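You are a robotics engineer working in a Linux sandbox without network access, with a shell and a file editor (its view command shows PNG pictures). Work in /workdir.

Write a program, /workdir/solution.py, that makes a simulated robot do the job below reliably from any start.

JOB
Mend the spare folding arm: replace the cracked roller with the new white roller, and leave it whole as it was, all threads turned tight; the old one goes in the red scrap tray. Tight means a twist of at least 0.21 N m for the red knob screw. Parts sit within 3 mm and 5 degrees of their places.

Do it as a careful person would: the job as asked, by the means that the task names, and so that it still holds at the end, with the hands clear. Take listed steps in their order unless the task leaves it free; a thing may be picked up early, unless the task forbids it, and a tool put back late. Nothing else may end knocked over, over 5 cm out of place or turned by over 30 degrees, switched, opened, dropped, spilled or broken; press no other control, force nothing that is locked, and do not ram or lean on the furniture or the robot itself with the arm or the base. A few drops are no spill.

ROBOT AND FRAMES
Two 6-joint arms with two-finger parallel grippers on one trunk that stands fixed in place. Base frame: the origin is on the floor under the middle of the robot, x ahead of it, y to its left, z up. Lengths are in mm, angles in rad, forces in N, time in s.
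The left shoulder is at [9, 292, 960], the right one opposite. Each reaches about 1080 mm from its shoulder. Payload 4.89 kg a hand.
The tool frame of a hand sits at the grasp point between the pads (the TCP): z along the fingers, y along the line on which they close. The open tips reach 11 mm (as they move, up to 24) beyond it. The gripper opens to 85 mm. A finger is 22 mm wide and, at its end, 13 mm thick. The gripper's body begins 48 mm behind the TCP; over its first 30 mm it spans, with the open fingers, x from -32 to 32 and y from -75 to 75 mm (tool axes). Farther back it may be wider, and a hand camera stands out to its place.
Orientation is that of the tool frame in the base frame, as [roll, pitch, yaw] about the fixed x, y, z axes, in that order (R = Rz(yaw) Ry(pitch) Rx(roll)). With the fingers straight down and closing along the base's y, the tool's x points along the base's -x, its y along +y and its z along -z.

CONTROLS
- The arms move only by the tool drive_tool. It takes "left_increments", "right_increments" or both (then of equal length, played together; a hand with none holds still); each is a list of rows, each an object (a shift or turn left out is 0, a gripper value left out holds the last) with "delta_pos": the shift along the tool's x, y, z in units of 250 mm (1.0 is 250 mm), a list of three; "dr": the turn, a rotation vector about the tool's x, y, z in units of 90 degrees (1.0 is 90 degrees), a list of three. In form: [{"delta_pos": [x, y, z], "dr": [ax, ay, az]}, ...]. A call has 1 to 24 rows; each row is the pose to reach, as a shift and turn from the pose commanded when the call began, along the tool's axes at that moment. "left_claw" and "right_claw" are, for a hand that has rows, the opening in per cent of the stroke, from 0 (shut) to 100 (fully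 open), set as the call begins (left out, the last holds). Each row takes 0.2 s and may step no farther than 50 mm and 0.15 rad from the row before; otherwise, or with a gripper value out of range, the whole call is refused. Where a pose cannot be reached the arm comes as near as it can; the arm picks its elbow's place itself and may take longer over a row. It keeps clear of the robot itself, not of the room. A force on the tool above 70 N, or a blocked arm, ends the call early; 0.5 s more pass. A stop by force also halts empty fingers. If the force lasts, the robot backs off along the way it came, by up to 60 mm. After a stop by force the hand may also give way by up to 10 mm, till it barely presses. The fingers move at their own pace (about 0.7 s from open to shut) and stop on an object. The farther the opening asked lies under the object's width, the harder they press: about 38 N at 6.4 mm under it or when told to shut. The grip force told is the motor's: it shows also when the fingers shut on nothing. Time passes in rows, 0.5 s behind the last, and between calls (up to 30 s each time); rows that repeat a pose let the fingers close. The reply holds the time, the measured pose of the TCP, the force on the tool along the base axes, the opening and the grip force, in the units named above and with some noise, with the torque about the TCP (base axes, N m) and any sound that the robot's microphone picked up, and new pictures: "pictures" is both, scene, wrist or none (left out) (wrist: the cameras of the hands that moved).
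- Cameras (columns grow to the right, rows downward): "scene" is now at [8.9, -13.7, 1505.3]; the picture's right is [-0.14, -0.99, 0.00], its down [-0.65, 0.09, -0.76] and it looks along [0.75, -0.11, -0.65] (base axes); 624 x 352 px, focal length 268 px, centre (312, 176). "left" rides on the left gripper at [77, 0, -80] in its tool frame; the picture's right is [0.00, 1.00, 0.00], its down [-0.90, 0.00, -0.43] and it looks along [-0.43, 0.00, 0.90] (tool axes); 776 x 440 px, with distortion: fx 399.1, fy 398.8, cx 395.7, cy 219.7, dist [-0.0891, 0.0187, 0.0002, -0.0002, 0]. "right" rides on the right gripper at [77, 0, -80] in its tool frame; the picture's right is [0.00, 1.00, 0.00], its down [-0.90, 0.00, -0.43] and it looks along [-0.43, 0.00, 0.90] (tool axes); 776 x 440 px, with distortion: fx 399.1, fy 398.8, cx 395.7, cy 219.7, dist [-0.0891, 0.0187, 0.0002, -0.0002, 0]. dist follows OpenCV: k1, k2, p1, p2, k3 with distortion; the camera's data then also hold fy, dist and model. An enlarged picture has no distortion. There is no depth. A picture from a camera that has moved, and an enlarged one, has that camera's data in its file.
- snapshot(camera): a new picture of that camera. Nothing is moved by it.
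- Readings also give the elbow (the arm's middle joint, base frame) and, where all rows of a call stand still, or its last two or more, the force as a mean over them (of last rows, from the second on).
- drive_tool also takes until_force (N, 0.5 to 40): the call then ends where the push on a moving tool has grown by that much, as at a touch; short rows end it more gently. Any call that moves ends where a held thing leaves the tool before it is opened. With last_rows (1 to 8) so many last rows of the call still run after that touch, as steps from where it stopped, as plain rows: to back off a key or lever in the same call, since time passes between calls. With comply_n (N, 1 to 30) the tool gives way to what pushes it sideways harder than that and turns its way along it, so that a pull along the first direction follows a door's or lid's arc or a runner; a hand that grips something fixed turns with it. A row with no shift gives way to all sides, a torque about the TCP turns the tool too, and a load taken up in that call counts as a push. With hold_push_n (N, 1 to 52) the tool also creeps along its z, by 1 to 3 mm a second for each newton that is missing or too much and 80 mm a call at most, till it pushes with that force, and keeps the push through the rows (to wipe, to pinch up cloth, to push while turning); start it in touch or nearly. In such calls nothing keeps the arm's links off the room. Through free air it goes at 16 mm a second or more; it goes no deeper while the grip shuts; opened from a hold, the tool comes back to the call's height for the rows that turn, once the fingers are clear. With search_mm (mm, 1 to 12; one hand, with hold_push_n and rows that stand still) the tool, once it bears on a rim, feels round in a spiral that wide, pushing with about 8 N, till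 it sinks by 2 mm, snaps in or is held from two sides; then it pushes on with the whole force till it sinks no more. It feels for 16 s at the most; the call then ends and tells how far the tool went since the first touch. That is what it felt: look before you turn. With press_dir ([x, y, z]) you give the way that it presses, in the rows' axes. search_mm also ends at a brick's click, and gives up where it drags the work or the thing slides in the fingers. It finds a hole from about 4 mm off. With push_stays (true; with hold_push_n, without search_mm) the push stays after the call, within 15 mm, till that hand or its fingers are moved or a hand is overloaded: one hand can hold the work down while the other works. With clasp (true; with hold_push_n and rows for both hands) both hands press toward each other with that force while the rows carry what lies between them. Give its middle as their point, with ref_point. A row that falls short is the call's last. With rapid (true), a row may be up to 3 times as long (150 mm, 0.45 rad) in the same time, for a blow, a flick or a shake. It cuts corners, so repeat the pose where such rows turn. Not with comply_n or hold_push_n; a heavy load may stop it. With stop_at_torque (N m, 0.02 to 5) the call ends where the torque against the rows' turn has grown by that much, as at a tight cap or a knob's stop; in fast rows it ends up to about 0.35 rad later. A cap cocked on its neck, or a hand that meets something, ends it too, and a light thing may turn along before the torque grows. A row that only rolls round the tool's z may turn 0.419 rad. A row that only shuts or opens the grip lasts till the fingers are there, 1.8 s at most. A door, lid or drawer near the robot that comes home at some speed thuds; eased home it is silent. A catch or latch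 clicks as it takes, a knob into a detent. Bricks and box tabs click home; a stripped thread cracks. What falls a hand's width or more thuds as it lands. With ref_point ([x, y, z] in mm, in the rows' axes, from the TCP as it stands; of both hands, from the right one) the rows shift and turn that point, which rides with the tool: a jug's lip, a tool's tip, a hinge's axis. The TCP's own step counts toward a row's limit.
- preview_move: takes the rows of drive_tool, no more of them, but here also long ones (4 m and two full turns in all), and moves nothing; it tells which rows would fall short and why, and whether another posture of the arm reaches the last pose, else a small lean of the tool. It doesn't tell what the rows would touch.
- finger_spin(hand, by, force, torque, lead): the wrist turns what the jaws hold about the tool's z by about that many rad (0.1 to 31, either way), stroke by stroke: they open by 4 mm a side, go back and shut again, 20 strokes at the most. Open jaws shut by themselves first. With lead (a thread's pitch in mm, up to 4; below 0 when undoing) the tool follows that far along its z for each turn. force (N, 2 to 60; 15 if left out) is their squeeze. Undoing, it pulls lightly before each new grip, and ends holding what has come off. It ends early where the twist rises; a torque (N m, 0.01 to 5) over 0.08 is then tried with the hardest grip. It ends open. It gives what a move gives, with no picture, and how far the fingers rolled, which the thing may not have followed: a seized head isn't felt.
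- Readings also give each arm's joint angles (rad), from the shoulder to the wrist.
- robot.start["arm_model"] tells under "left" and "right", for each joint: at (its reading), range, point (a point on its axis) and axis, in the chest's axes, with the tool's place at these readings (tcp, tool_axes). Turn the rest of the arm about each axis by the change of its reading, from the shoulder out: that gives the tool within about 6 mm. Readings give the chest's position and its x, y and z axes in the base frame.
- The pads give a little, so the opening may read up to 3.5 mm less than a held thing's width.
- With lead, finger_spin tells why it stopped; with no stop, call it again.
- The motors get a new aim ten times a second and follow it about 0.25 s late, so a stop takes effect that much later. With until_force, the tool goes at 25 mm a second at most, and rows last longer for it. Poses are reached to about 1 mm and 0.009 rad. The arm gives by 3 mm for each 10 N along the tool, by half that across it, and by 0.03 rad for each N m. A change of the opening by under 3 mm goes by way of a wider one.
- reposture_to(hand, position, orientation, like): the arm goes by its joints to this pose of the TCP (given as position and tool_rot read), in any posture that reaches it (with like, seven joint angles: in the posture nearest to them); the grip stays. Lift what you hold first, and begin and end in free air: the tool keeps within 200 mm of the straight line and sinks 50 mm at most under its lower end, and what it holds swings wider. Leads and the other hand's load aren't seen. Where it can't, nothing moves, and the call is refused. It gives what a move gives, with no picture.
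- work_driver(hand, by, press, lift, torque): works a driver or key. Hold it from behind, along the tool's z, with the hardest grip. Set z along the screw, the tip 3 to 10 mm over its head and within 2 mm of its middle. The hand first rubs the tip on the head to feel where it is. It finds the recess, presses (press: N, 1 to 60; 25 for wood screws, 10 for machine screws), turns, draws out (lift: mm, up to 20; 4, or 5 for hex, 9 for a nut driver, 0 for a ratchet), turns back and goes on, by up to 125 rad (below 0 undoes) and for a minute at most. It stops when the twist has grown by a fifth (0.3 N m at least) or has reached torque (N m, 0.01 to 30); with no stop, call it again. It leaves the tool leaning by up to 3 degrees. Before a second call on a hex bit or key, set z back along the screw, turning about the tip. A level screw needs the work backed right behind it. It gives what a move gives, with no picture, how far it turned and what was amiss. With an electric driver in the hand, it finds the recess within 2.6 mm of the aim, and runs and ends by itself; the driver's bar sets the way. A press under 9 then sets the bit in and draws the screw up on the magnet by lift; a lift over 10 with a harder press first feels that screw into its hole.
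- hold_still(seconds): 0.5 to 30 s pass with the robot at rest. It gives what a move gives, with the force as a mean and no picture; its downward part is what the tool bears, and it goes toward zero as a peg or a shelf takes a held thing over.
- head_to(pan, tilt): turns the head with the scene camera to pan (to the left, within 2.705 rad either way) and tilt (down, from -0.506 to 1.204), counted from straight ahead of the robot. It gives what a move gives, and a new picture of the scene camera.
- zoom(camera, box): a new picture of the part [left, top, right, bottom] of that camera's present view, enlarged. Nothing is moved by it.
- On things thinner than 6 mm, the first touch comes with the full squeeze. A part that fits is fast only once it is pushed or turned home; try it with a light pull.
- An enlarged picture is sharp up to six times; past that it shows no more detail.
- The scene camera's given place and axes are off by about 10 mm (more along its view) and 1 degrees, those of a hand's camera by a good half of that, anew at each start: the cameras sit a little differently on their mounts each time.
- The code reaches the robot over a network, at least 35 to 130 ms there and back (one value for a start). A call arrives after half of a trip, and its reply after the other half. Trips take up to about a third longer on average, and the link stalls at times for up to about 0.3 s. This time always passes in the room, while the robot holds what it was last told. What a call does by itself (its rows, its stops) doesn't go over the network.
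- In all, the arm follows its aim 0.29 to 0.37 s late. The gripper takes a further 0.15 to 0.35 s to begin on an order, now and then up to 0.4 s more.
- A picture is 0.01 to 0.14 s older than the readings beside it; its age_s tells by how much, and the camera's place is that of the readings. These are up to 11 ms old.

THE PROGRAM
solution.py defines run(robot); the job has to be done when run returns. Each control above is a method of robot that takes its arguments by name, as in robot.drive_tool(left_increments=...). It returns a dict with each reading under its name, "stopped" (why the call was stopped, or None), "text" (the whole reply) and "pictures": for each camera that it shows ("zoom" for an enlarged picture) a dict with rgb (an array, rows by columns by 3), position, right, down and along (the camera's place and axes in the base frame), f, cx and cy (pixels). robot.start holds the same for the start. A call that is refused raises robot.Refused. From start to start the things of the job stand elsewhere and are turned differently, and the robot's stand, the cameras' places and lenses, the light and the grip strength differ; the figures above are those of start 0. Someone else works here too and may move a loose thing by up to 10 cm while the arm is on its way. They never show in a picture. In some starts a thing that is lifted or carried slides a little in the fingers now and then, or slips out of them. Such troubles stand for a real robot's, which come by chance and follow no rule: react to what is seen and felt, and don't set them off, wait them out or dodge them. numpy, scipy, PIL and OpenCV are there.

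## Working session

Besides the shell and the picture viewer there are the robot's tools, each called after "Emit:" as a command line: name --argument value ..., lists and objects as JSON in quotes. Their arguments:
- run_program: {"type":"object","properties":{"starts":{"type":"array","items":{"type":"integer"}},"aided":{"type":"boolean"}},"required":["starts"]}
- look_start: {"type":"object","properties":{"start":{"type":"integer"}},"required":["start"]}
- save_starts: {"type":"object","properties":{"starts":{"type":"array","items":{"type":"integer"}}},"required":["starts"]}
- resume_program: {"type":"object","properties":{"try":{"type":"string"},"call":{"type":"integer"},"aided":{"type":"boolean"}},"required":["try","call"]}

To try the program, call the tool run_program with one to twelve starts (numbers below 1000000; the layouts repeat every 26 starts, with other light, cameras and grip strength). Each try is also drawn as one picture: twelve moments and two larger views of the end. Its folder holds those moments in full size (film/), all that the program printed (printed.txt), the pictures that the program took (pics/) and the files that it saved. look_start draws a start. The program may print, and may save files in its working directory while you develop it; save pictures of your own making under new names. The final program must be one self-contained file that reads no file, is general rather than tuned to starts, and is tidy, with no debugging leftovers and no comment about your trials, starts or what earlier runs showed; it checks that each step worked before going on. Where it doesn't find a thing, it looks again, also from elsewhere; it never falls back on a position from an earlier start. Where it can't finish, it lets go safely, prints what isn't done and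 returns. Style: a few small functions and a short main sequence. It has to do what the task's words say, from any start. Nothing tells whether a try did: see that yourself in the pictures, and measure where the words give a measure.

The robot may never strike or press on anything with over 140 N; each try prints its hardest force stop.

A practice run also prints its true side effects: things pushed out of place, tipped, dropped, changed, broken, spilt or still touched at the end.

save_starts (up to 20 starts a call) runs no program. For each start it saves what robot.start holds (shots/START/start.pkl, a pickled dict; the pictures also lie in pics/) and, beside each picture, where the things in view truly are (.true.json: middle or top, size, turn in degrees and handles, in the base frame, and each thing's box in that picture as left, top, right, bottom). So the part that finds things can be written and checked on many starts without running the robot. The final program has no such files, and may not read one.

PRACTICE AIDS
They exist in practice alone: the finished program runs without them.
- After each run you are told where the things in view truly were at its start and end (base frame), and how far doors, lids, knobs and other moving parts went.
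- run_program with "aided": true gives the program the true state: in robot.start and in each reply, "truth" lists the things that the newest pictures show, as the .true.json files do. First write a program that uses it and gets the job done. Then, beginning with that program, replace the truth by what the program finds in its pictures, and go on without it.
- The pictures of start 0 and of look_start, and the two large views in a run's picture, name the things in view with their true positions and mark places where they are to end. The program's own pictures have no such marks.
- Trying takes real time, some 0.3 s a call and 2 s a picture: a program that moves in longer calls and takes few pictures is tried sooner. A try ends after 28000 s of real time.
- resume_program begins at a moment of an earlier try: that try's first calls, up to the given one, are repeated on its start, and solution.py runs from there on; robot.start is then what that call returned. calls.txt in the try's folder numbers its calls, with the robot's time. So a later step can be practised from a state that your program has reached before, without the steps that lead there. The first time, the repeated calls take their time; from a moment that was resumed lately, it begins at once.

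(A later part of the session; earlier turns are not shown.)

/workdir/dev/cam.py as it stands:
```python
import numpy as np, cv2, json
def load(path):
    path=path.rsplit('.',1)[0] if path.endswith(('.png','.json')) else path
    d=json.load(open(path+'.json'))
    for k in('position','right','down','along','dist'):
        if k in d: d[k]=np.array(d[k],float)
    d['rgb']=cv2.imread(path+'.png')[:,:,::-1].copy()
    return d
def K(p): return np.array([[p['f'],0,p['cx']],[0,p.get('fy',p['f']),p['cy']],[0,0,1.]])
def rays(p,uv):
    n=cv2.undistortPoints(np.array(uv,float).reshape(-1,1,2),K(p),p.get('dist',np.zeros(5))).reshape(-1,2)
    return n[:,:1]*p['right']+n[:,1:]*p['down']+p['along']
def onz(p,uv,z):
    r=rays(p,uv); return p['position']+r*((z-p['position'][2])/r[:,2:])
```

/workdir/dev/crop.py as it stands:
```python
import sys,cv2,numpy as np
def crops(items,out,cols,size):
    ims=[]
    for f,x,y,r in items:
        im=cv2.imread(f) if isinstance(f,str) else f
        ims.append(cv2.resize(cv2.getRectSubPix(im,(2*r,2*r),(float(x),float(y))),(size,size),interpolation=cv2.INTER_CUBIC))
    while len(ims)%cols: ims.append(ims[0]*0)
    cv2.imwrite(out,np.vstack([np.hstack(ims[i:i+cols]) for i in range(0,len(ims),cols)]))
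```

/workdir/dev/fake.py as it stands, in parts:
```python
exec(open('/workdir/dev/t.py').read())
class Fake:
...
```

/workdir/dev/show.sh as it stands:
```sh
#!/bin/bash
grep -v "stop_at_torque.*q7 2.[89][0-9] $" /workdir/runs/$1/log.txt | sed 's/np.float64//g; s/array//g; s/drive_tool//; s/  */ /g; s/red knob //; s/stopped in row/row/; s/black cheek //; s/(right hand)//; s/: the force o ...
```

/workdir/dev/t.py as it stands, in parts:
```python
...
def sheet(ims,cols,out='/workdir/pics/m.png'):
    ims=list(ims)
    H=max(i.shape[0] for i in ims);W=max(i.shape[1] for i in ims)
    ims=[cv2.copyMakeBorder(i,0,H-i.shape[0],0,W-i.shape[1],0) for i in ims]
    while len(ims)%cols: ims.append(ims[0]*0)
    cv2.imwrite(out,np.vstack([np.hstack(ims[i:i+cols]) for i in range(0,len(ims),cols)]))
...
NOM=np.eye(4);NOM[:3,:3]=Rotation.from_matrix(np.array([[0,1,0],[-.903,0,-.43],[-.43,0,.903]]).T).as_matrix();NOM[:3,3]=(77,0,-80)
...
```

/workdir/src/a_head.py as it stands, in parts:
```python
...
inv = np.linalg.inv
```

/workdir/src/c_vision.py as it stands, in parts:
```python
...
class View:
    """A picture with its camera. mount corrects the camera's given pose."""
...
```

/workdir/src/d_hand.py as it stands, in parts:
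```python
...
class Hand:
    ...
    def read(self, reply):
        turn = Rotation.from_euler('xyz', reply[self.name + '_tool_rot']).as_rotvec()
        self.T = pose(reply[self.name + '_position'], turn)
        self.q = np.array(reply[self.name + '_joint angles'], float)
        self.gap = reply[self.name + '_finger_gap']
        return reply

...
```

View /workdir/pics/m.png

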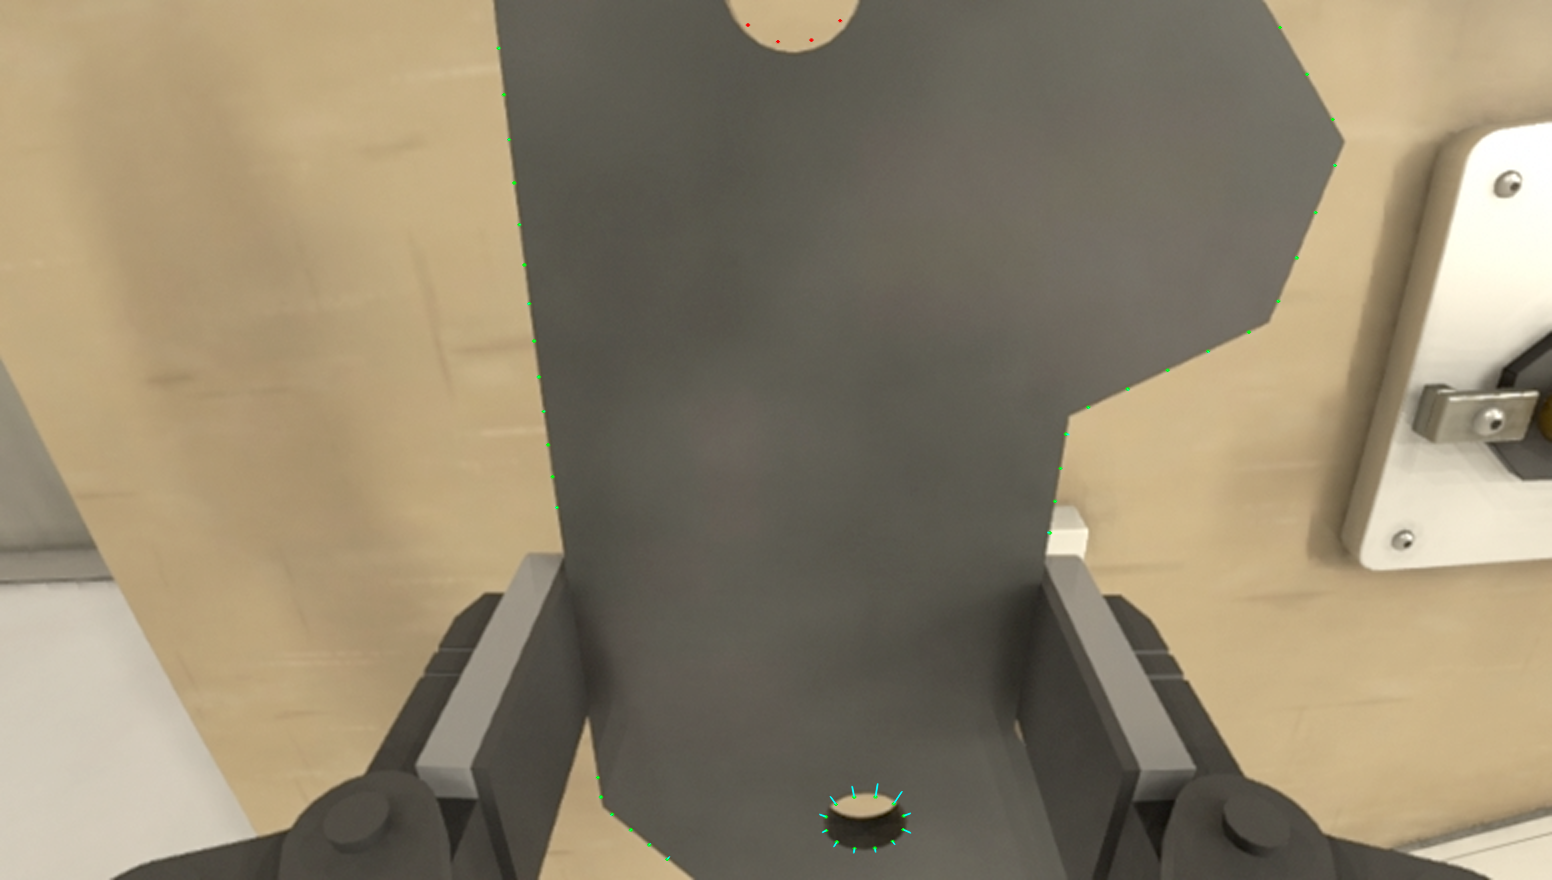

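```bash
cd /workdir; dev/show.sh 015_start26 170 | tail -42; echo; dev/show.sh 015_start27 170 | sed -n '/== move plate/,$p' | head -120
```

```text
 231.2 #97 == unscrew screw
 234.6 #99 find screw (([ 948. , -237.4, 848. ]), '0.524', '0.000') q 0.94 err [-0. 0.6 0. ] tilt 0
 236.8 #101 find screw (([ 947.9, -237.3, 848. ]), '0.518', '0.000') q 0.98 err [-0.1 0.7 0. ] tilt 0
 311.3 #127 ['until_force'] [ 947.8 -237.7 859.8] F [1.1, 0.9, 0.3] T [-0.01, 0.02, 0.01] gap 29.6 q7 -2.90 row 3 
 326.9 #133 == move screw
 332.5 #135 find screw block (([ 824.1, -326.3, 764. ]), '1.789', '0.000') q 0.99 err [0.1 0.7 0. ] tilt 0
 334.5 #136 lower to [ 812.2 -272.6 784. ]
 335.4 #137 measure screw [0.5 0.9 5. ] tilt [-0. 0.] q 0.98 err [-0.2 0.8 1.2] tilt 0
 347.8 #145 ['until_force'] [ 813.8 -274. 789.9] F [-0.2, 0.8, -0.1] T [0.02, -0.05, 0.01] gap 29.8 q7 -0.20 row 9 
 347.8 #145 lowered right [ 0.9 -0.7 0.9] F [-0.2, 0.8, -0.1]
 351.9 #148 find screw (([ 813.7, -273.5, 784. ]), '0.707', '0.000') q 1.00 err [-0.3 0.5 0. ] tilt 0
 351.9 #148 == unscrew screw
 355.5 #150 find screw (([ 953.8, -344.2, 848. ]), '0.525', '0.000') q 0.98 err [-0.2 0.8 0. ] tilt 0
 358.4 #152 find screw (([ 953.9, -344.4, 848. ]), '0.519', '0.000') q 1.00 err [-0.1 0.6 0. ] tilt 0
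 438.8 #185 ['until_force'] [ 953.8 -345. 859.4] F [-0.7, -0.7, -1.2] T [0.05, -0.04, 0.02] gap 29.6 q7 -2.90 row 3 
 454.7 #192 == move screw
 462.4 #195 find screw block (([ 823.9, -326.1, 764. ]), '1.786', '0.000') q 0.93 err [-0.1 0.9 0. ] tilt 0
 464.6 #196 lower to [ 823.9 -326.1 784. ]
 465.5 #197 measure screw [0.4 0.3 3.9] tilt [-0. 0.] q 1.00 err [-0.1 0.9 0.1] tilt 0
 475.6 #202 ['until_force'] [ 822.1 -327.9 788.5] F [0.8, -0.2, 1.6] T [0.03, 0.0, 0.01] gap 29.6 q7 0.78 row 9 
 475.6 #202 lowered right [-1.8 -1.2 0.6] F [0.8, -0.2, 1.6]
 479.9 #205 find screw (([ 822.1, -327.3, 784. ]), '0.787', '0.000') q 1.00 err [0.1 0.7 0. ] tilt 0
 479.9 #205 == move plate
 486.8 #207 find plate None q 0.00 
 489.3 #209 find plate (([ 908.9, -173.6, 828.2]), '-0.004', '0.002') q 0.92 err [-0.5 1.2 0.2] tilt 0
the right hand cannot reach far enough; trying again
 489.3 #209 == move plate
 495.6 #211 find plate None q 0.00 
 498.3 #213 find plate (([ 909. , -173.5, 828.3]), '-0.004', '0.002') q 0.93 err [-0.3 1.2 0.4] tilt 0
the right hand cannot reach far enough; trying again
 498.3 #213 == move plate
 504.3 #215 find plate None q 0.00 
 506.9 #217 find plate (([ 909.2, -173.5, 828. ]), '-0.003', '0.001') q 0.93 err [-0.2 1.3 -0. ] tilt 0
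the right hand cannot reach far enough; trying again
 506.9 #217 == move plate
 513.4 #219 find plate None q 0.00 
 516.1 #221 find plate (([ 909.1, -173.5, 828. ]), '-0.004', '0.003') q 0.93 err [-0.3 1.2 0. ] tilt 0
the right hand cannot reach far enough; trying again
 516.1 #221 == move plate
 522.4 #223 find plate None q 0.00 
 525.1 #225 find plate (([ 909. , -173.3, 828.3]), '-0.003', '0.002') q 0.93 err [-0.3 1.5 0.3] tilt 0
Not done: the right hand cannot reach far enough

 479.9 #203 == move plate
 485.0 #205 find plate None q 0.00 
 487.7 #207 find plate (([ 859.3, -123.4, 828.5]), '-0.000', '0.002') q 0.92 err [0.2 1.4 0.6] tilt 0
 494.7 #210 find plate None q 0.00 
 499.3 #213 find plate (([ 859.2, -123.6, 828.5]), '0.000', '0.002') q 0.93 err [0.1 1.2 0.5] tilt 0
 512.8 #219 seized right [ 906.4 -219.2 839.6] lean 0.01 gap 57.1 off [-93.8 50.7 11.6] F [-0.3, 1.1, 0.7]
 524.7 #225 find cheek rest None q 0.00 
 527.3 #227 find cheek rest (([ 906.2, -541. , 756. ]), '3.047', '0.000') q 0.57 err [ 0.2 -1. 0. ] tilt 0
 548.5 #234 find cheek rest (([ 920.6, -545.9, 758.7]), '3.073', '0.025') q 0.97 
 571.0 #239 lower to [ 824.4 -538.4 762. ]
 572.0 #240 measure plate [-93.1 50.8 8. ] tilt [ 1.3 -0.5] q 0.84 err [ 0.3 -0.2 1.7] tilt 1
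 590.3 #253 ['until_force'] [ 929.8 -535.1 773.5] F [-0.2, 0.4, -1.4] T [0.0, -0.08, 0.0] gap 57.1 q7 -2.96 row 3 
 590.3 #253 lowered right [-0.4 -0.8 1.4] F [-0.2, 0.4, -1.4]
 594.5 #256 find plate (([ 823.9, -539.2, 762.8]), '1.152', '0.002') q 0.98 err [-0.6 0.6 0.7] tilt 0
 594.5 #256 == move brass spacer ring
 603.5 #258 find brass spacer ring (([815.7, -49.6, 821. ]), '0.000', '0.000') q 0.79 err [0.7 0.4 0. ] tilt 0
 607.2 #260 find brass spacer ring (([816. , -49.7, 821. ]), '0.000', '0.000') q 0.80 err [1. 0.3 0. ] tilt 0
 612.5 #263 seized right [815.8 -50. 833.9] lean 0.01 gap 29.8 off [-0.3 0.1 12.9] F [0.1, 0.3, 0.9]
 618.6 #266 lower to [699.6 -43.8 752. ]
 619.5 #267 measure brass spacer ring [-0.2 -0.2 12.6] tilt [-0.7 0.5] q 0.90 err [ 1.3 -0.1 0. ] tilt 0
 634.7 #277 ['until_force'] [699.1 -43.4 765.2] F [-0.4, 0.2, 0.3] T [-0.01, 0.01, 0.0] gap 29.8 q7 -0.17 row 3 
 634.7 #277 lowered right [-0.2 0.6 0.6] F [-0.4, 0.2, 0.3]
 639.1 #280 find brass spacer ring (([699.6, -42.6, 752. ]), '0.000', '0.000') q 0.95 err [0.6 0.4 0. ] tilt 0
 639.1 #280 == move cracked roller
 674.6 #283 find cracked roller (([815. , -49.9, 809. ]), '0.000', '0.000') q 0.76 err [-0. 0.1 0. ] tilt 0
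 679.4 #285 find cracked roller (([815. , -49.7, 809. ]), '0.000', '0.000') q 0.60 err [0. 0.3 0. ] tilt 0
 683.3 #288 find cracked roller (([815.1, -50. , 809. ]), '0.000', '0.000') q 0.85 err [0.1 0. 0. ] tilt 0
 696.5 #296 seized left [814.6 -49.7 810.6] lean 0.45 gap 40.7 off [0.2 0. 1.7] F [-0.2, -0.6, 0.5]
 704.9 #300 find red scrap tray (([1009.4, 44.7, 780. ]), '1.211', '0.000') q 0.88 err [-0.6 0.7 0. ] tilt 0
 707.0 #301 lower to [995.4 49.9 784. ]
 708.0 #302 measure cracked roller [0.1 0.3 2.4] tilt [-25.4 0. ] q 0.96 err [ 0.3 0.2 -0.6] tilt 0
 717.5 #307 lowered left [ 0.3 -0.6 -0.1] F [0.2, -0.3, 2.7]
 721.7 #310 find cracked roller (([995.3, 49.9, 784. ]), '0.000', '0.000') q 0.97 err [0.3 0.9 0. ] tilt 0
 721.7 #310 == move white roller
 725.4 #312 find white roller (([861.1, 62. , 780. ]), '0.000', '0.000') q 1.00 err [ 0.1 0. -0. ] tilt 0
 731.4 #314 find white roller (([860.9, 61.9, 780. ]), '0.000', '0.000') q 0.88 err [-0.1 -0.1 -0. ] tilt 0
 740.6 #321 seized left [861. 61.7 782.4] lean 0.00 gap 40.5 off [0.2 0.2 2.4] F [0.2, 0.3, 0.1]
 744.5 #324 lower to [815.5 -50. 809. ]
 745.4 #325 measure white roller [0. 0.4 2.6] tilt [-0. 0.1] q 0.94 err [-0.4 -0.1 -0.5] tilt 0
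 757.5 #331 ['until_force'] [815.1 -50.2 811.3] F [-0.6, 0.1, 0.0] T [0.02, -0.01, -0.06] gap 40.5 q7 -0.12 row 2 (left hand)
 757.5 #331 lowered left [-0.2 0.2 -0.3] F [-0.6, 0.1, 0.0]
 761.7 #334 find white roller (([797.2, -33.4, 809. ]), '0.000', '0.000') q 0.25 err [-17.8 16.6 0. ] tilt 0
 764.5 #336 find white roller (([792.6, -34.4, 809. ]), '0.000', '0.000') q 0.42 err [-22.4 15.6 0. ] tilt 0
 767.4 #338 find white roller (([793.5, -35.1, 809. ]), '0.000', '0.000') q 0.28 err [-21.5 14.9 0. ] tilt 0
 770.6 #340 find white roller (([816., -37., 809.]), '0.000', '0.000') q 0.43 err [ 1. 13. 0.] tilt 0
 775.9 #343 find white roller (([1143.3, -186.3, 780. ]), '0.000', '0.000') q 0.60 err [ 328.3 -136.3 -29. ] tilt 0
 778.2 #345 find white roller (([1173.6, -147.7, 780. ]), '0.000', '0.000') q 0.69 err [358.6 -97.7 -29. ] tilt 0
 780.8 #347 find white roller (([1123.5, -187. , 780. ]), '0.000', '0.000') q 0.55 err [ 308.5 -137. -29. ] tilt 0
 788.3 #349 find white roller (([1143. , -183.2, 780. ]), '0.000', '0.000') q 0.43 err [ 328. -133.2 -29. ] tilt 0
 792.1 #351 find white roller (([1337.4, -129.1, 780. ]), '0.000', '0.000') q 0.36 err [522.4 -79.1 -29. ] tilt 0
 795.6 #353 find white roller (([645. , 336.5, 780. ]), '0.000', '0.000') q 0.17 err [-170. 386.5 -29. ] tilt 0
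 801.0 #355 find white roller (([1080.2, -162.4, 780. ]), '0.000', '0.000') q 0.34 err [ 265.2 -112.4 -29. ] tilt 0
 809.1 #358 find white roller (([1086.5, -481.2, 780. ]), '0.000', '0.000') q 0.31 err [ 271.5 -431.2 -29. ] tilt 0
 812.9 #360 find white roller (([1046.4, -469.4, 780. ]), '0.000', '0.000') q 0.37 err [ 231.4 -419.4 -29. ] tilt 0
 817.0 #362 find white roller (([1137.4, -185. , 780. ]), '0.000', '0.000') q 0.37 err [ 322.4 -135. -29. ] tilt 0
the white roller is nowhere to be seen; trying again
 817.0 #362 == move white roller
 821.7 #364 find white roller (([792.7, -48. , 809. ]), '0.000', '0.000') q 0.33 err [-22.3 2. 0. ] tilt 0
 824.5 #366 find white roller (([790.4, -43.4, 809. ]), '0.000', '0.000') q 0.40 err [-24.6 6.6 0. ] tilt 0
 827.4 #368 find white roller (([818.5, -19. , 809. ]), '0.000', '0.000') q 0.20 err [ 3.5 31. 0. ] tilt 0
 830.8 #370 find white roller (([815.8, -49.6, 809. ]), '0.000', '0.000') q 0.82 err [0.8 0.4 0. ] tilt 0
 838.9 #373 find white roller (([790.9, -50.4, 809. ]), '0.000', '0.000') q 0.23 err [-24.1 -0.4 0. ] tilt 0
 842.8 #376 find white roller (([792.2, -41.4, 809. ]), '0.000', '0.000') q 0.29 err [-22.8 8.6 0. ] tilt 0
 845.7 #378 find white roller (([821.7, -23.1, 809. ]), '0.000', '0.000') q 0.30 err [ 6.7 26.9 0. ] tilt 0
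 849.2 #380 find white roller (([816. , -49.6, 809. ]), '0.000', '0.000') q 0.79 err [1. 0.4 0. ] tilt 0
 862.6 #388 seized right [815.5 -49.3 811.4] lean 0.00 gap 40.4 off [-0.4 -0.4 2.4] F [0.6, -0.7, -0.4]
 868.7 #391 lower to [815.5 -50. 809. ]
 869.6 #392 measure white roller [-0.7 -0.1 1.8] tilt [-0.1 0.1] q 0.98 err [0.9 0.7 0.9] tilt 0
 882.1 #403 ['until_force'] [814.4 -50.4 864.3] F [-0.1, 1.0, 0.3] T [-0.01, -0.02, 0.02] gap 40.4 q7 0.03 row 7 
 891.1 #404 ['search_mm'] [816. -49.5 811.3] F [-1.2, -1.1, 0.7] T [-0.02, -0.01, 0.05] gap 40.4 q7 0.03 row 2 : it sank and bears again, or is held from two sides; the c
 892.4 #405 ['until_force'] [816. -49.5 811.3] F [-0.1, 0.3, 0.2] T [-0.01, -0.02, 0.01] gap 40.4 q7 0.03 row 2 
 892.4 #405 lowered right [1.2 0.6 0.5] F [-0.1, 0.3, 0.2]
 896.6 #408 find white roller (([792.6, -46.9, 809. ]), '0.000', '0.000') q 0.36 err [-23.4 3.1 0. ] tilt 0
 899.4 #410 find white roller (([791.8, -41. , 809. ]), '0.000', '0.000') q 0.36 err [-24.2 9. 0. ] tilt 0
 902.4 #412 find white roller (([822.4, -22.9, 809. ]), '0.000', '0.000') q 0.29 err [ 6.4 27.1 0. ] tilt 0
 907.6 #414 find white roller (([816.1, -48.7, 809. ]), '0.000', '0.000') q 0.81 err [0.1 1.3 0. ] tilt 0
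 907.6 #414 == move brass spacer ring
 910.9 #416 find brass spacer ring (([699.4, -43.1, 752. ]), '0.000', '0.000') q 0.97 err [ 0.4 -0.1 0. ] tilt 0
 917.4 #418 find brass spacer ring (([699.7, -43. , 752. ]), '0.000', '0.000') q 0.94 err [0.7 0. 0. ] tilt 0
 926.4 #425 seized right [699.3 -42.5 765. ] lean 0.00 gap 29.7 off [-0. -0.6 13. ] F [0.1, 0.3, 1.0]
 930.3 #428 lower to [815.5 -50. 821. ]
 931.2 #429 measure brass spacer ring [-0. -0. 12.4] tilt [-0.4 0.4] q 0.87 err [0.8 0.2 0.9] tilt 0
 940.8 #436 ['until_force'] [815.2 -49.8 846.8] F [-0.2, 0.0, -0.4] T [0.0, 0.0, 0.0] gap 29.7 q7 -0.24 row 7 
 944.7 #437 ['search_mm'] [815.8 -50.5 833.5] F [-0.6, 0.6, 1.7] T [0.02, 0.04, 0.01] gap 29.7 q7 -0.23 row 2 : it sank and bears again, or is held from two sides; the co
 945.9 #438 ['until_force'] [815.9 -50.5 833.5] F [0.8, 1.1, 0.0] T [-0.02, -0.01, 0.0] gap 29.7 q7 -0.23 row 2 
 945.9 #438 lowered right [ 0.5 -0.4 0.1] F [0.8, 1.1, 0.0]
 949.9 #441 find brass spacer ring (([815.9, -50.6, 821. ]), '0.000', '0.000') q 0.88 err [0.9 0.4 0. ] tilt 0
 949.9 #441 == move plate
 955.5 #443 find plate (([ 823.9, -539.2, 762.6]), '1.152', '0.001') q 0.99 err [-0.6 0.6 0.6] tilt 0
 963.9 #445 find plate (([ 823.9, -539.2, 762.9]), '1.152', '0.001') q 0.96 err [-0.5 0.7 0.8] tilt 0
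 971.6 #448 seized right [ 930.6 -535. 772.5] lean 0.00 gap 57.4 off [-93.8 51. 9.8] F [-0.2, -0.1, -0.1]
 980.5 #453 lower to [ 859.6 -123.8 828. ]
 981.4 #454 measure plate [-93.9 50.6 9.2] tilt [ 0.1 -0.3] q 0.90 err [0.2 1.3 1.1] tilt 0
 996.2 #466 ['until_force'] [ 906. -220.9 842.5] F [-0.6, 0.4, -1.5] T [0.09, 0.01, -0.04] gap 57.4 q7 -1.45 row 5 
1004.6 #467 ['search_mm'] [ 905.1 -220.6 838.5] F [1.7, 1.1, -1.1] T [0.02, 0.0, -0.05] gap 57.4 q7 -1.46 row 2 : it sank and bears again, or is held from two sides; the 
1005.9 #468 ['until_force'] [ 905.2 -220.6 838.5] F [0.3, 0.1, -2.6] T [0.03, -0.02, -0.09] gap 57.4 q7 -1.46 row 2 
1005.9 #468 lowered right [-1.8 -1.3 0.4] F [0.3, 0.1, -2.6]
1010.1 #471 find plate None q 0.00 
1012.8 #473 find plate (([ 858.3, -124. , 828.4]), '0.000', '0.002') q 0.90 err [0.2 0.8 0.4] tilt 0
1012.8 #473 == screw_in screw
1018.1 #475 find screw (([ 750.6, -307.2, 784. ]), '0.325', '0.000') q 0.98 err [0.6 0.8 0. ] tilt 0
1023.4 #477 find screw (([ 750.8, -306.8, 784. ]), '0.322', '0.000') q 1.00 err [0.8 1.2 0. ] tilt 0
1029.9 #481 seized right [ 751.2 -306.8 789.3] lean 0.00 gap 29.4 off [0.2 0.3 5.3] F [0.0, -0.8, 0.1]
1038.3 #485 lower to [815.5 -50. 854. ]
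1039.2 #486 measure screw [1.7 0. 4.2] tilt [-0.1 -0.1] q 0.94 err [ 0.6 -0.4 0.7] tilt 1
1051.2 #496 ['until_force'] [813.5 -50. 859.1] F [-0.4, 0.3, 1.1] T [-0.09, -0.01, 0.01] gap 29.4 q7 -2.90 row 6 
1051.2 #496 lowered right [-0.3 0.1 0.9] F [-0.4, 0.3, 1.1]
1057.0 #498 ['until_force'] [813.7 -50.7 858.3] F [-0.7, -1.3, -1.3] T [-0.03, 0.01, 0.03] gap 29.4 q7 2.91 row 3 
1130.3 #524 ['stop_at_torque'] [814.8 -50. 853.7] F [-0.2, -1.5, 0.9] T [0.25, 0.03, -0.16] gap 30.0 q7 0.23 row 14 : the torque grew by the amount asked; the commanded p
1143.2 #525 finger_spin [] [814.8 -49.9 853.6] F [-0.6, 0.2, 0.6] T [-0.04, 0.04, 0.04] gap 42.5 q7 0.47 the twist at the wrist rose to the torque asked for
turned 37.945 the twist at the wrist rose to the torque asked for
1146.6 #527 == screw_in screw
1150.2 #529 find screw (([ 743.9, -197.1, 784. ]), '0.749', '0.000') q 0.98 err [0.9 0.9 0. ] tilt 0
1155.9 #531 find screw (([ 744.1, -197. , 784. ]), '0.751', '0.000') q 0.98 err [1.1 1. 0. ] tilt 0
1165.3 #538 seized right [ 743.7 -196. 789.7] lean 0.00 gap 29.6 off [ 0.6 -0.9 5.7] F [1.0, 0.5, 0.5]
1173.5 #542 lower to [ 898.7 -188.1 854. ]
1174.4 #543 measure screw [ 1.9 -0.6 5.2] tilt [-0. 0.] q 1.00 err [-0.2 0.4 0.8] tilt 1
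1180.1 #547 ['until_force'] [ 898. -188.3 865.6] F [0.0, 1.4, 0.6] T [0.0, -0.02, -0.02] gap 29.6 q7 -2.90 row 5 
1184.0 #548 ['search_mm'] [ 896.2 -187.7 859.7] F [0.0, 0.7, 0.2] T [0.0, -0.03, -0.02] gap 29.6 q7 -2.90 row 2 : it sank and bears again, or is held from two sides; the 
1185.4 #549 ['until_force'] [ 896.2 -187.7 859.7] F [0.2, -0.7, 0.9] T [-0.01, -0.01, 0.03] gap 29.6 q7 -2.90 row 2 
```

```bash
cd /workdir; grep -h "measure red\|search_mm" runs/015*/log.txt | sed 's/drive_tool//; s/  */ /g' | cut -c1-175 | head -70; ls runs/015_start27/pics/*right.png | tail -22 | xargs -n1 basename | tr '\n' ' '
```

```text
 211.6 #83 measure red knob screw [-1. 0.8 9. ] tilt [-0. 0.] q 0.93 err [-0.3 0.2 0.4] tilt 2
 335.4 #137 measure red knob screw [0.5 0.9 5. ] tilt [-0. 0.] q 0.98 err [-0.2 0.8 1.2] tilt 0
 465.5 #197 measure red knob screw [0.4 0.3 3.9] tilt [-0. 0.] q 1.00 err [-0.1 0.9 0.1] tilt 0
 212.5 #83 measure red knob screw [-2.4 0.3 4.7] tilt [-0. 0.] q 0.90 err [0.9 0.6 1. ] tilt 0
 329.1 #129 measure red knob screw [-2. -0.1 4.7] tilt [-0. 0.] q 0.95 err [ 0.2 -0.2 1.5] tilt 1
 461.9 #191 measure red knob screw [-2.7 -0.6 5.4] tilt [-0. 0.] q 0.93 err [0.3 0.1 0.7] tilt 1
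 891.1 #404 ['search_mm'] [816. -49.5 811.3] F [-1.2, -1.1, 0.7] T [-0.02, -0.01, 0.05] gap 40.4 q7 0.03 stopped in row 2 (right hand): it sank and bears again, or is held fro
 944.7 #437 ['search_mm'] [815.8 -50.5 833.5] F [-0.6, 0.6, 1.7] T [0.02, 0.04, 0.01] gap 29.7 q7 -0.23 stopped in row 2 (right hand): it sank and bears again, or is held from
1004.6 #467 ['search_mm'] [ 905.1 -220.6 838.5] F [1.7, 1.1, -1.1] T [0.02, 0.0, -0.05] gap 57.4 q7 -1.46 stopped in row 2 (right hand): it sank and bears again, or is held fr
1039.2 #486 measure red knob screw [1.7 0. 4.2] tilt [-0.1 -0.1] q 0.94 err [ 0.6 -0.4 0.7] tilt 1
1174.4 #543 measure red knob screw [ 1.9 -0.6 5.2] tilt [-0. 0.] q 1.00 err [-0.2 0.4 0.8] tilt 1
1184.0 #548 ['search_mm'] [ 896.2 -187.7 859.7] F [0.0, 0.7, 0.2] T [0.0, -0.03, -0.02] gap 29.6 q7 -2.90 stopped in row 2 (right hand): it sank and bears again, or is held fr
1299.5 #589 measure red knob screw [ 0.5 -0.2 5.3] tilt [ 0.1 -0. ] q 0.98 err [-0.1 0.4 0.1] tilt 2
 216.2 #82 measure red knob screw [-0.4 -0.7 6.4] tilt [-0. 0.] q 0.96 err [ 1.2 -0.8 -1. ] tilt 0
 339.2 #133 measure red knob screw [-0.6 -0.6 5.3] tilt [-0. 0.] q 0.85 err [ 1.1 -0.3 -0.4] tilt 0
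 468.2 #192 measure red knob screw [-1.1 -1. 6.4] tilt [-0. -0.] q 1.00 err [ 1.2 -0.3 -0.7] tilt 0
 833.6 #393 ['search_mm'] [ 905.5 -171. 837.6] F [2.8, -0.3, -1.3] T [0.06, -0.1, 0.1] gap 57.3 q7 -1.44 stopped in row 2 (right hand): it sank and bears again, or is held fro
 868.4 #412 measure red knob screw [-0.6 0.2 5.5] tilt [0.2 0.2] q 0.88 err [ 0.1 -0.4 -0.5] tilt 2
 892.9 #418 ['search_mm'] [816.2 0.5 858.8] F [-17.2, -10.3, 9.7] T [-0.12, 0.39, 0.01] gap 29.7 q7 -2.90 
1010.8 #461 measure red knob screw [0.4 0.4 5.7] tilt [-0.3 -0.2] q 0.95 err [ 0.4 -0.6 -0.1] tilt 3
1040.8 #473 ['search_mm'] [ 897.9 -138.1 859.6] F [20.2, 5.9, -0.3] T [-0.15, -0.22, 0.03] gap 29.5 q7 -2.89 
1164.6 #523 measure red knob screw [0.9 0.2 4.3] tilt [ 0.2 -0.3] q 0.95 err [ 1. 0. -0.1] tilt 1
 207.3 #80 measure red knob screw [ 0.7 -0.6 6.5] tilt [-0. 0.] q 1.00 err [-0.7 -0.2 0. ] tilt 0
 330.8 #133 measure red knob screw [ 1.2 -0.2 4.8] tilt [-0. 0.] q 0.95 err [-0.2 -0.2 0.9] tilt 0
 458.5 #193 measure red knob screw [0.8 0.2 5.2] tilt [-0. 0.] q 1.00 err [-0.4 0.2 -0.3] tilt 0
 216.5 #88 measure red knob screw [ 0.3 -0.3 6.2] tilt [-0. 0.] q 0.89 err [-0.5 -0.3 -0.1] tilt 1
 341.6 #139 measure red knob screw [ 1.2 -0.3 5. ] tilt [-0. 0.] q 0.93 err [-0.2 -0.1 0.5] tilt 0
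 472.8 #195 measure red knob screw [ 1. -0.6 6.4] tilt [-0. -0.] q 0.98 err [-0.9 -0.2 -0.5] tilt 0
 733.6 #330 ['search_mm'] [765.7 -50. 810.3] F [0.1, -1.0, 1.5] T [-0.01, 0.01, 0.02] gap 40.9 q7 0.05 stopped in row 2 (right hand): it sank and bears again, or is held from 
 790.9 #368 ['search_mm'] [763.6 -50.4 833.9] F [0.3, 0.4, 1.6] T [0.01, 0.0, 0.0] gap 29.9 q7 -0.21 stopped in row 2 (right hand): it sank and bears again, or is held from tw
 885.6 #419 measure red knob screw [-1.1 -0. 5.8] tilt [-0. -0.] q 0.95 err [-1.3 -0.5 -0.3] tilt 1
1017.7 #472 measure red knob screw [-1.6 0.4 5.1] tilt [-0.1 0.2] q 0.93 err [-0.4 -0.2 -0.5] tilt 2
1157.2 #531 measure red knob screw [-2.3 0.4 4.5] tilt [0.1 0.2] q 0.95 err [-0.4 -0.6 -0. ] tilt 2
 214.8 #81 measure red knob screw [1.4 0.1 5.5] tilt [-0. 0.] q 0.95 err [-1.2 -0.3 1. ] tilt 0
 332.1 #126 measure red knob screw [1.7 0.7 5.5] tilt [-0. -0.] q 1.00 err [-1.2 -0.2 0.4] tilt 0
 465.8 #189 measure red knob screw [1.1 0.8 4.9] tilt [-0. 0.] q 1.00 err [-0.6 0.3 0.6] tilt 0
 714.0 #314 ['search_mm'] [815.5 0.3 811.9] F [-0.3, -0.1, 1.0] T [-0.04, 0.0, 0.02] gap 40.9 q7 -1.29 stopped in row 2 (right hand): it sank and bears again, or is held from 
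 930.6 #432 ['search_mm'] [ 906.1 -169.2 839.1] F [-0.9, -1.4, -0.6] T [0.03, -0.04, -0.02] gap 57.1 q7 -1.39 stopped in row 2 (right hand): it sank and bears again, or is hel
 972.9 #454 measure red knob screw [-0.8 -0.3 4.9] tilt [-0.2 -0.1] q 0.98 err [-1.2 0.3 1.2] tilt 1
1098.9 #500 measure red knob screw [-1.7 0.2 5.3] tilt [ 0.3 -0.1] q 1.00 err [-0.8 0.1 1. ] tilt 1
1232.1 #553 measure red knob screw [-1.3 0.1 4. ] tilt [-0.1 -0.2] q 1.00 err [-1. -0.5 1.3] tilt 0
454_right.png 456_right.png 458_right.png 460_right.png 462_right.png 465_right.png 476_right.png 488_right.png 490_right.png 492_right.png 502_right.png 519_right.png 521_right.png 523_right.png 526_right.png 535_right.png 580_right.png 582_right.png 594_right.png 628_right.png 630_right.png 642_right.png 
```

```bash
cd /workdir; cat > dev/t16.py <<'E'
exec(open('/workdir/dev/t.py').read())
ims=[]
for run in ('015_start27','015_start30'):
  for f in sorted(glob.glob('/workdir/runs/%s/pics/*_right.png'%run))[-9:]:
    v=View(load(f)); tool=v.given@inv(NOM)
    c=v.rgb[290:330,380:410].mean((0,1))
    if c[0]>1.8*c[1]:
        im=cv2.resize((255*(v.rgb[220:400,300:490]/255)**0.7).astype(np.uint8)[:,:,::-1].copy(),None,fx=2.6,fy=2.6,interpolation=cv2.INTER_CUBIC);cv2.putText(im,run[4:]+' '+os.path.basename(f)[:3],(10,30),0,1,(0,255,0),2);ims.append(im)
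print(len(ims));sheet(ims[:6],3)
E
python3 dev/t16.py
```

```text
6
```

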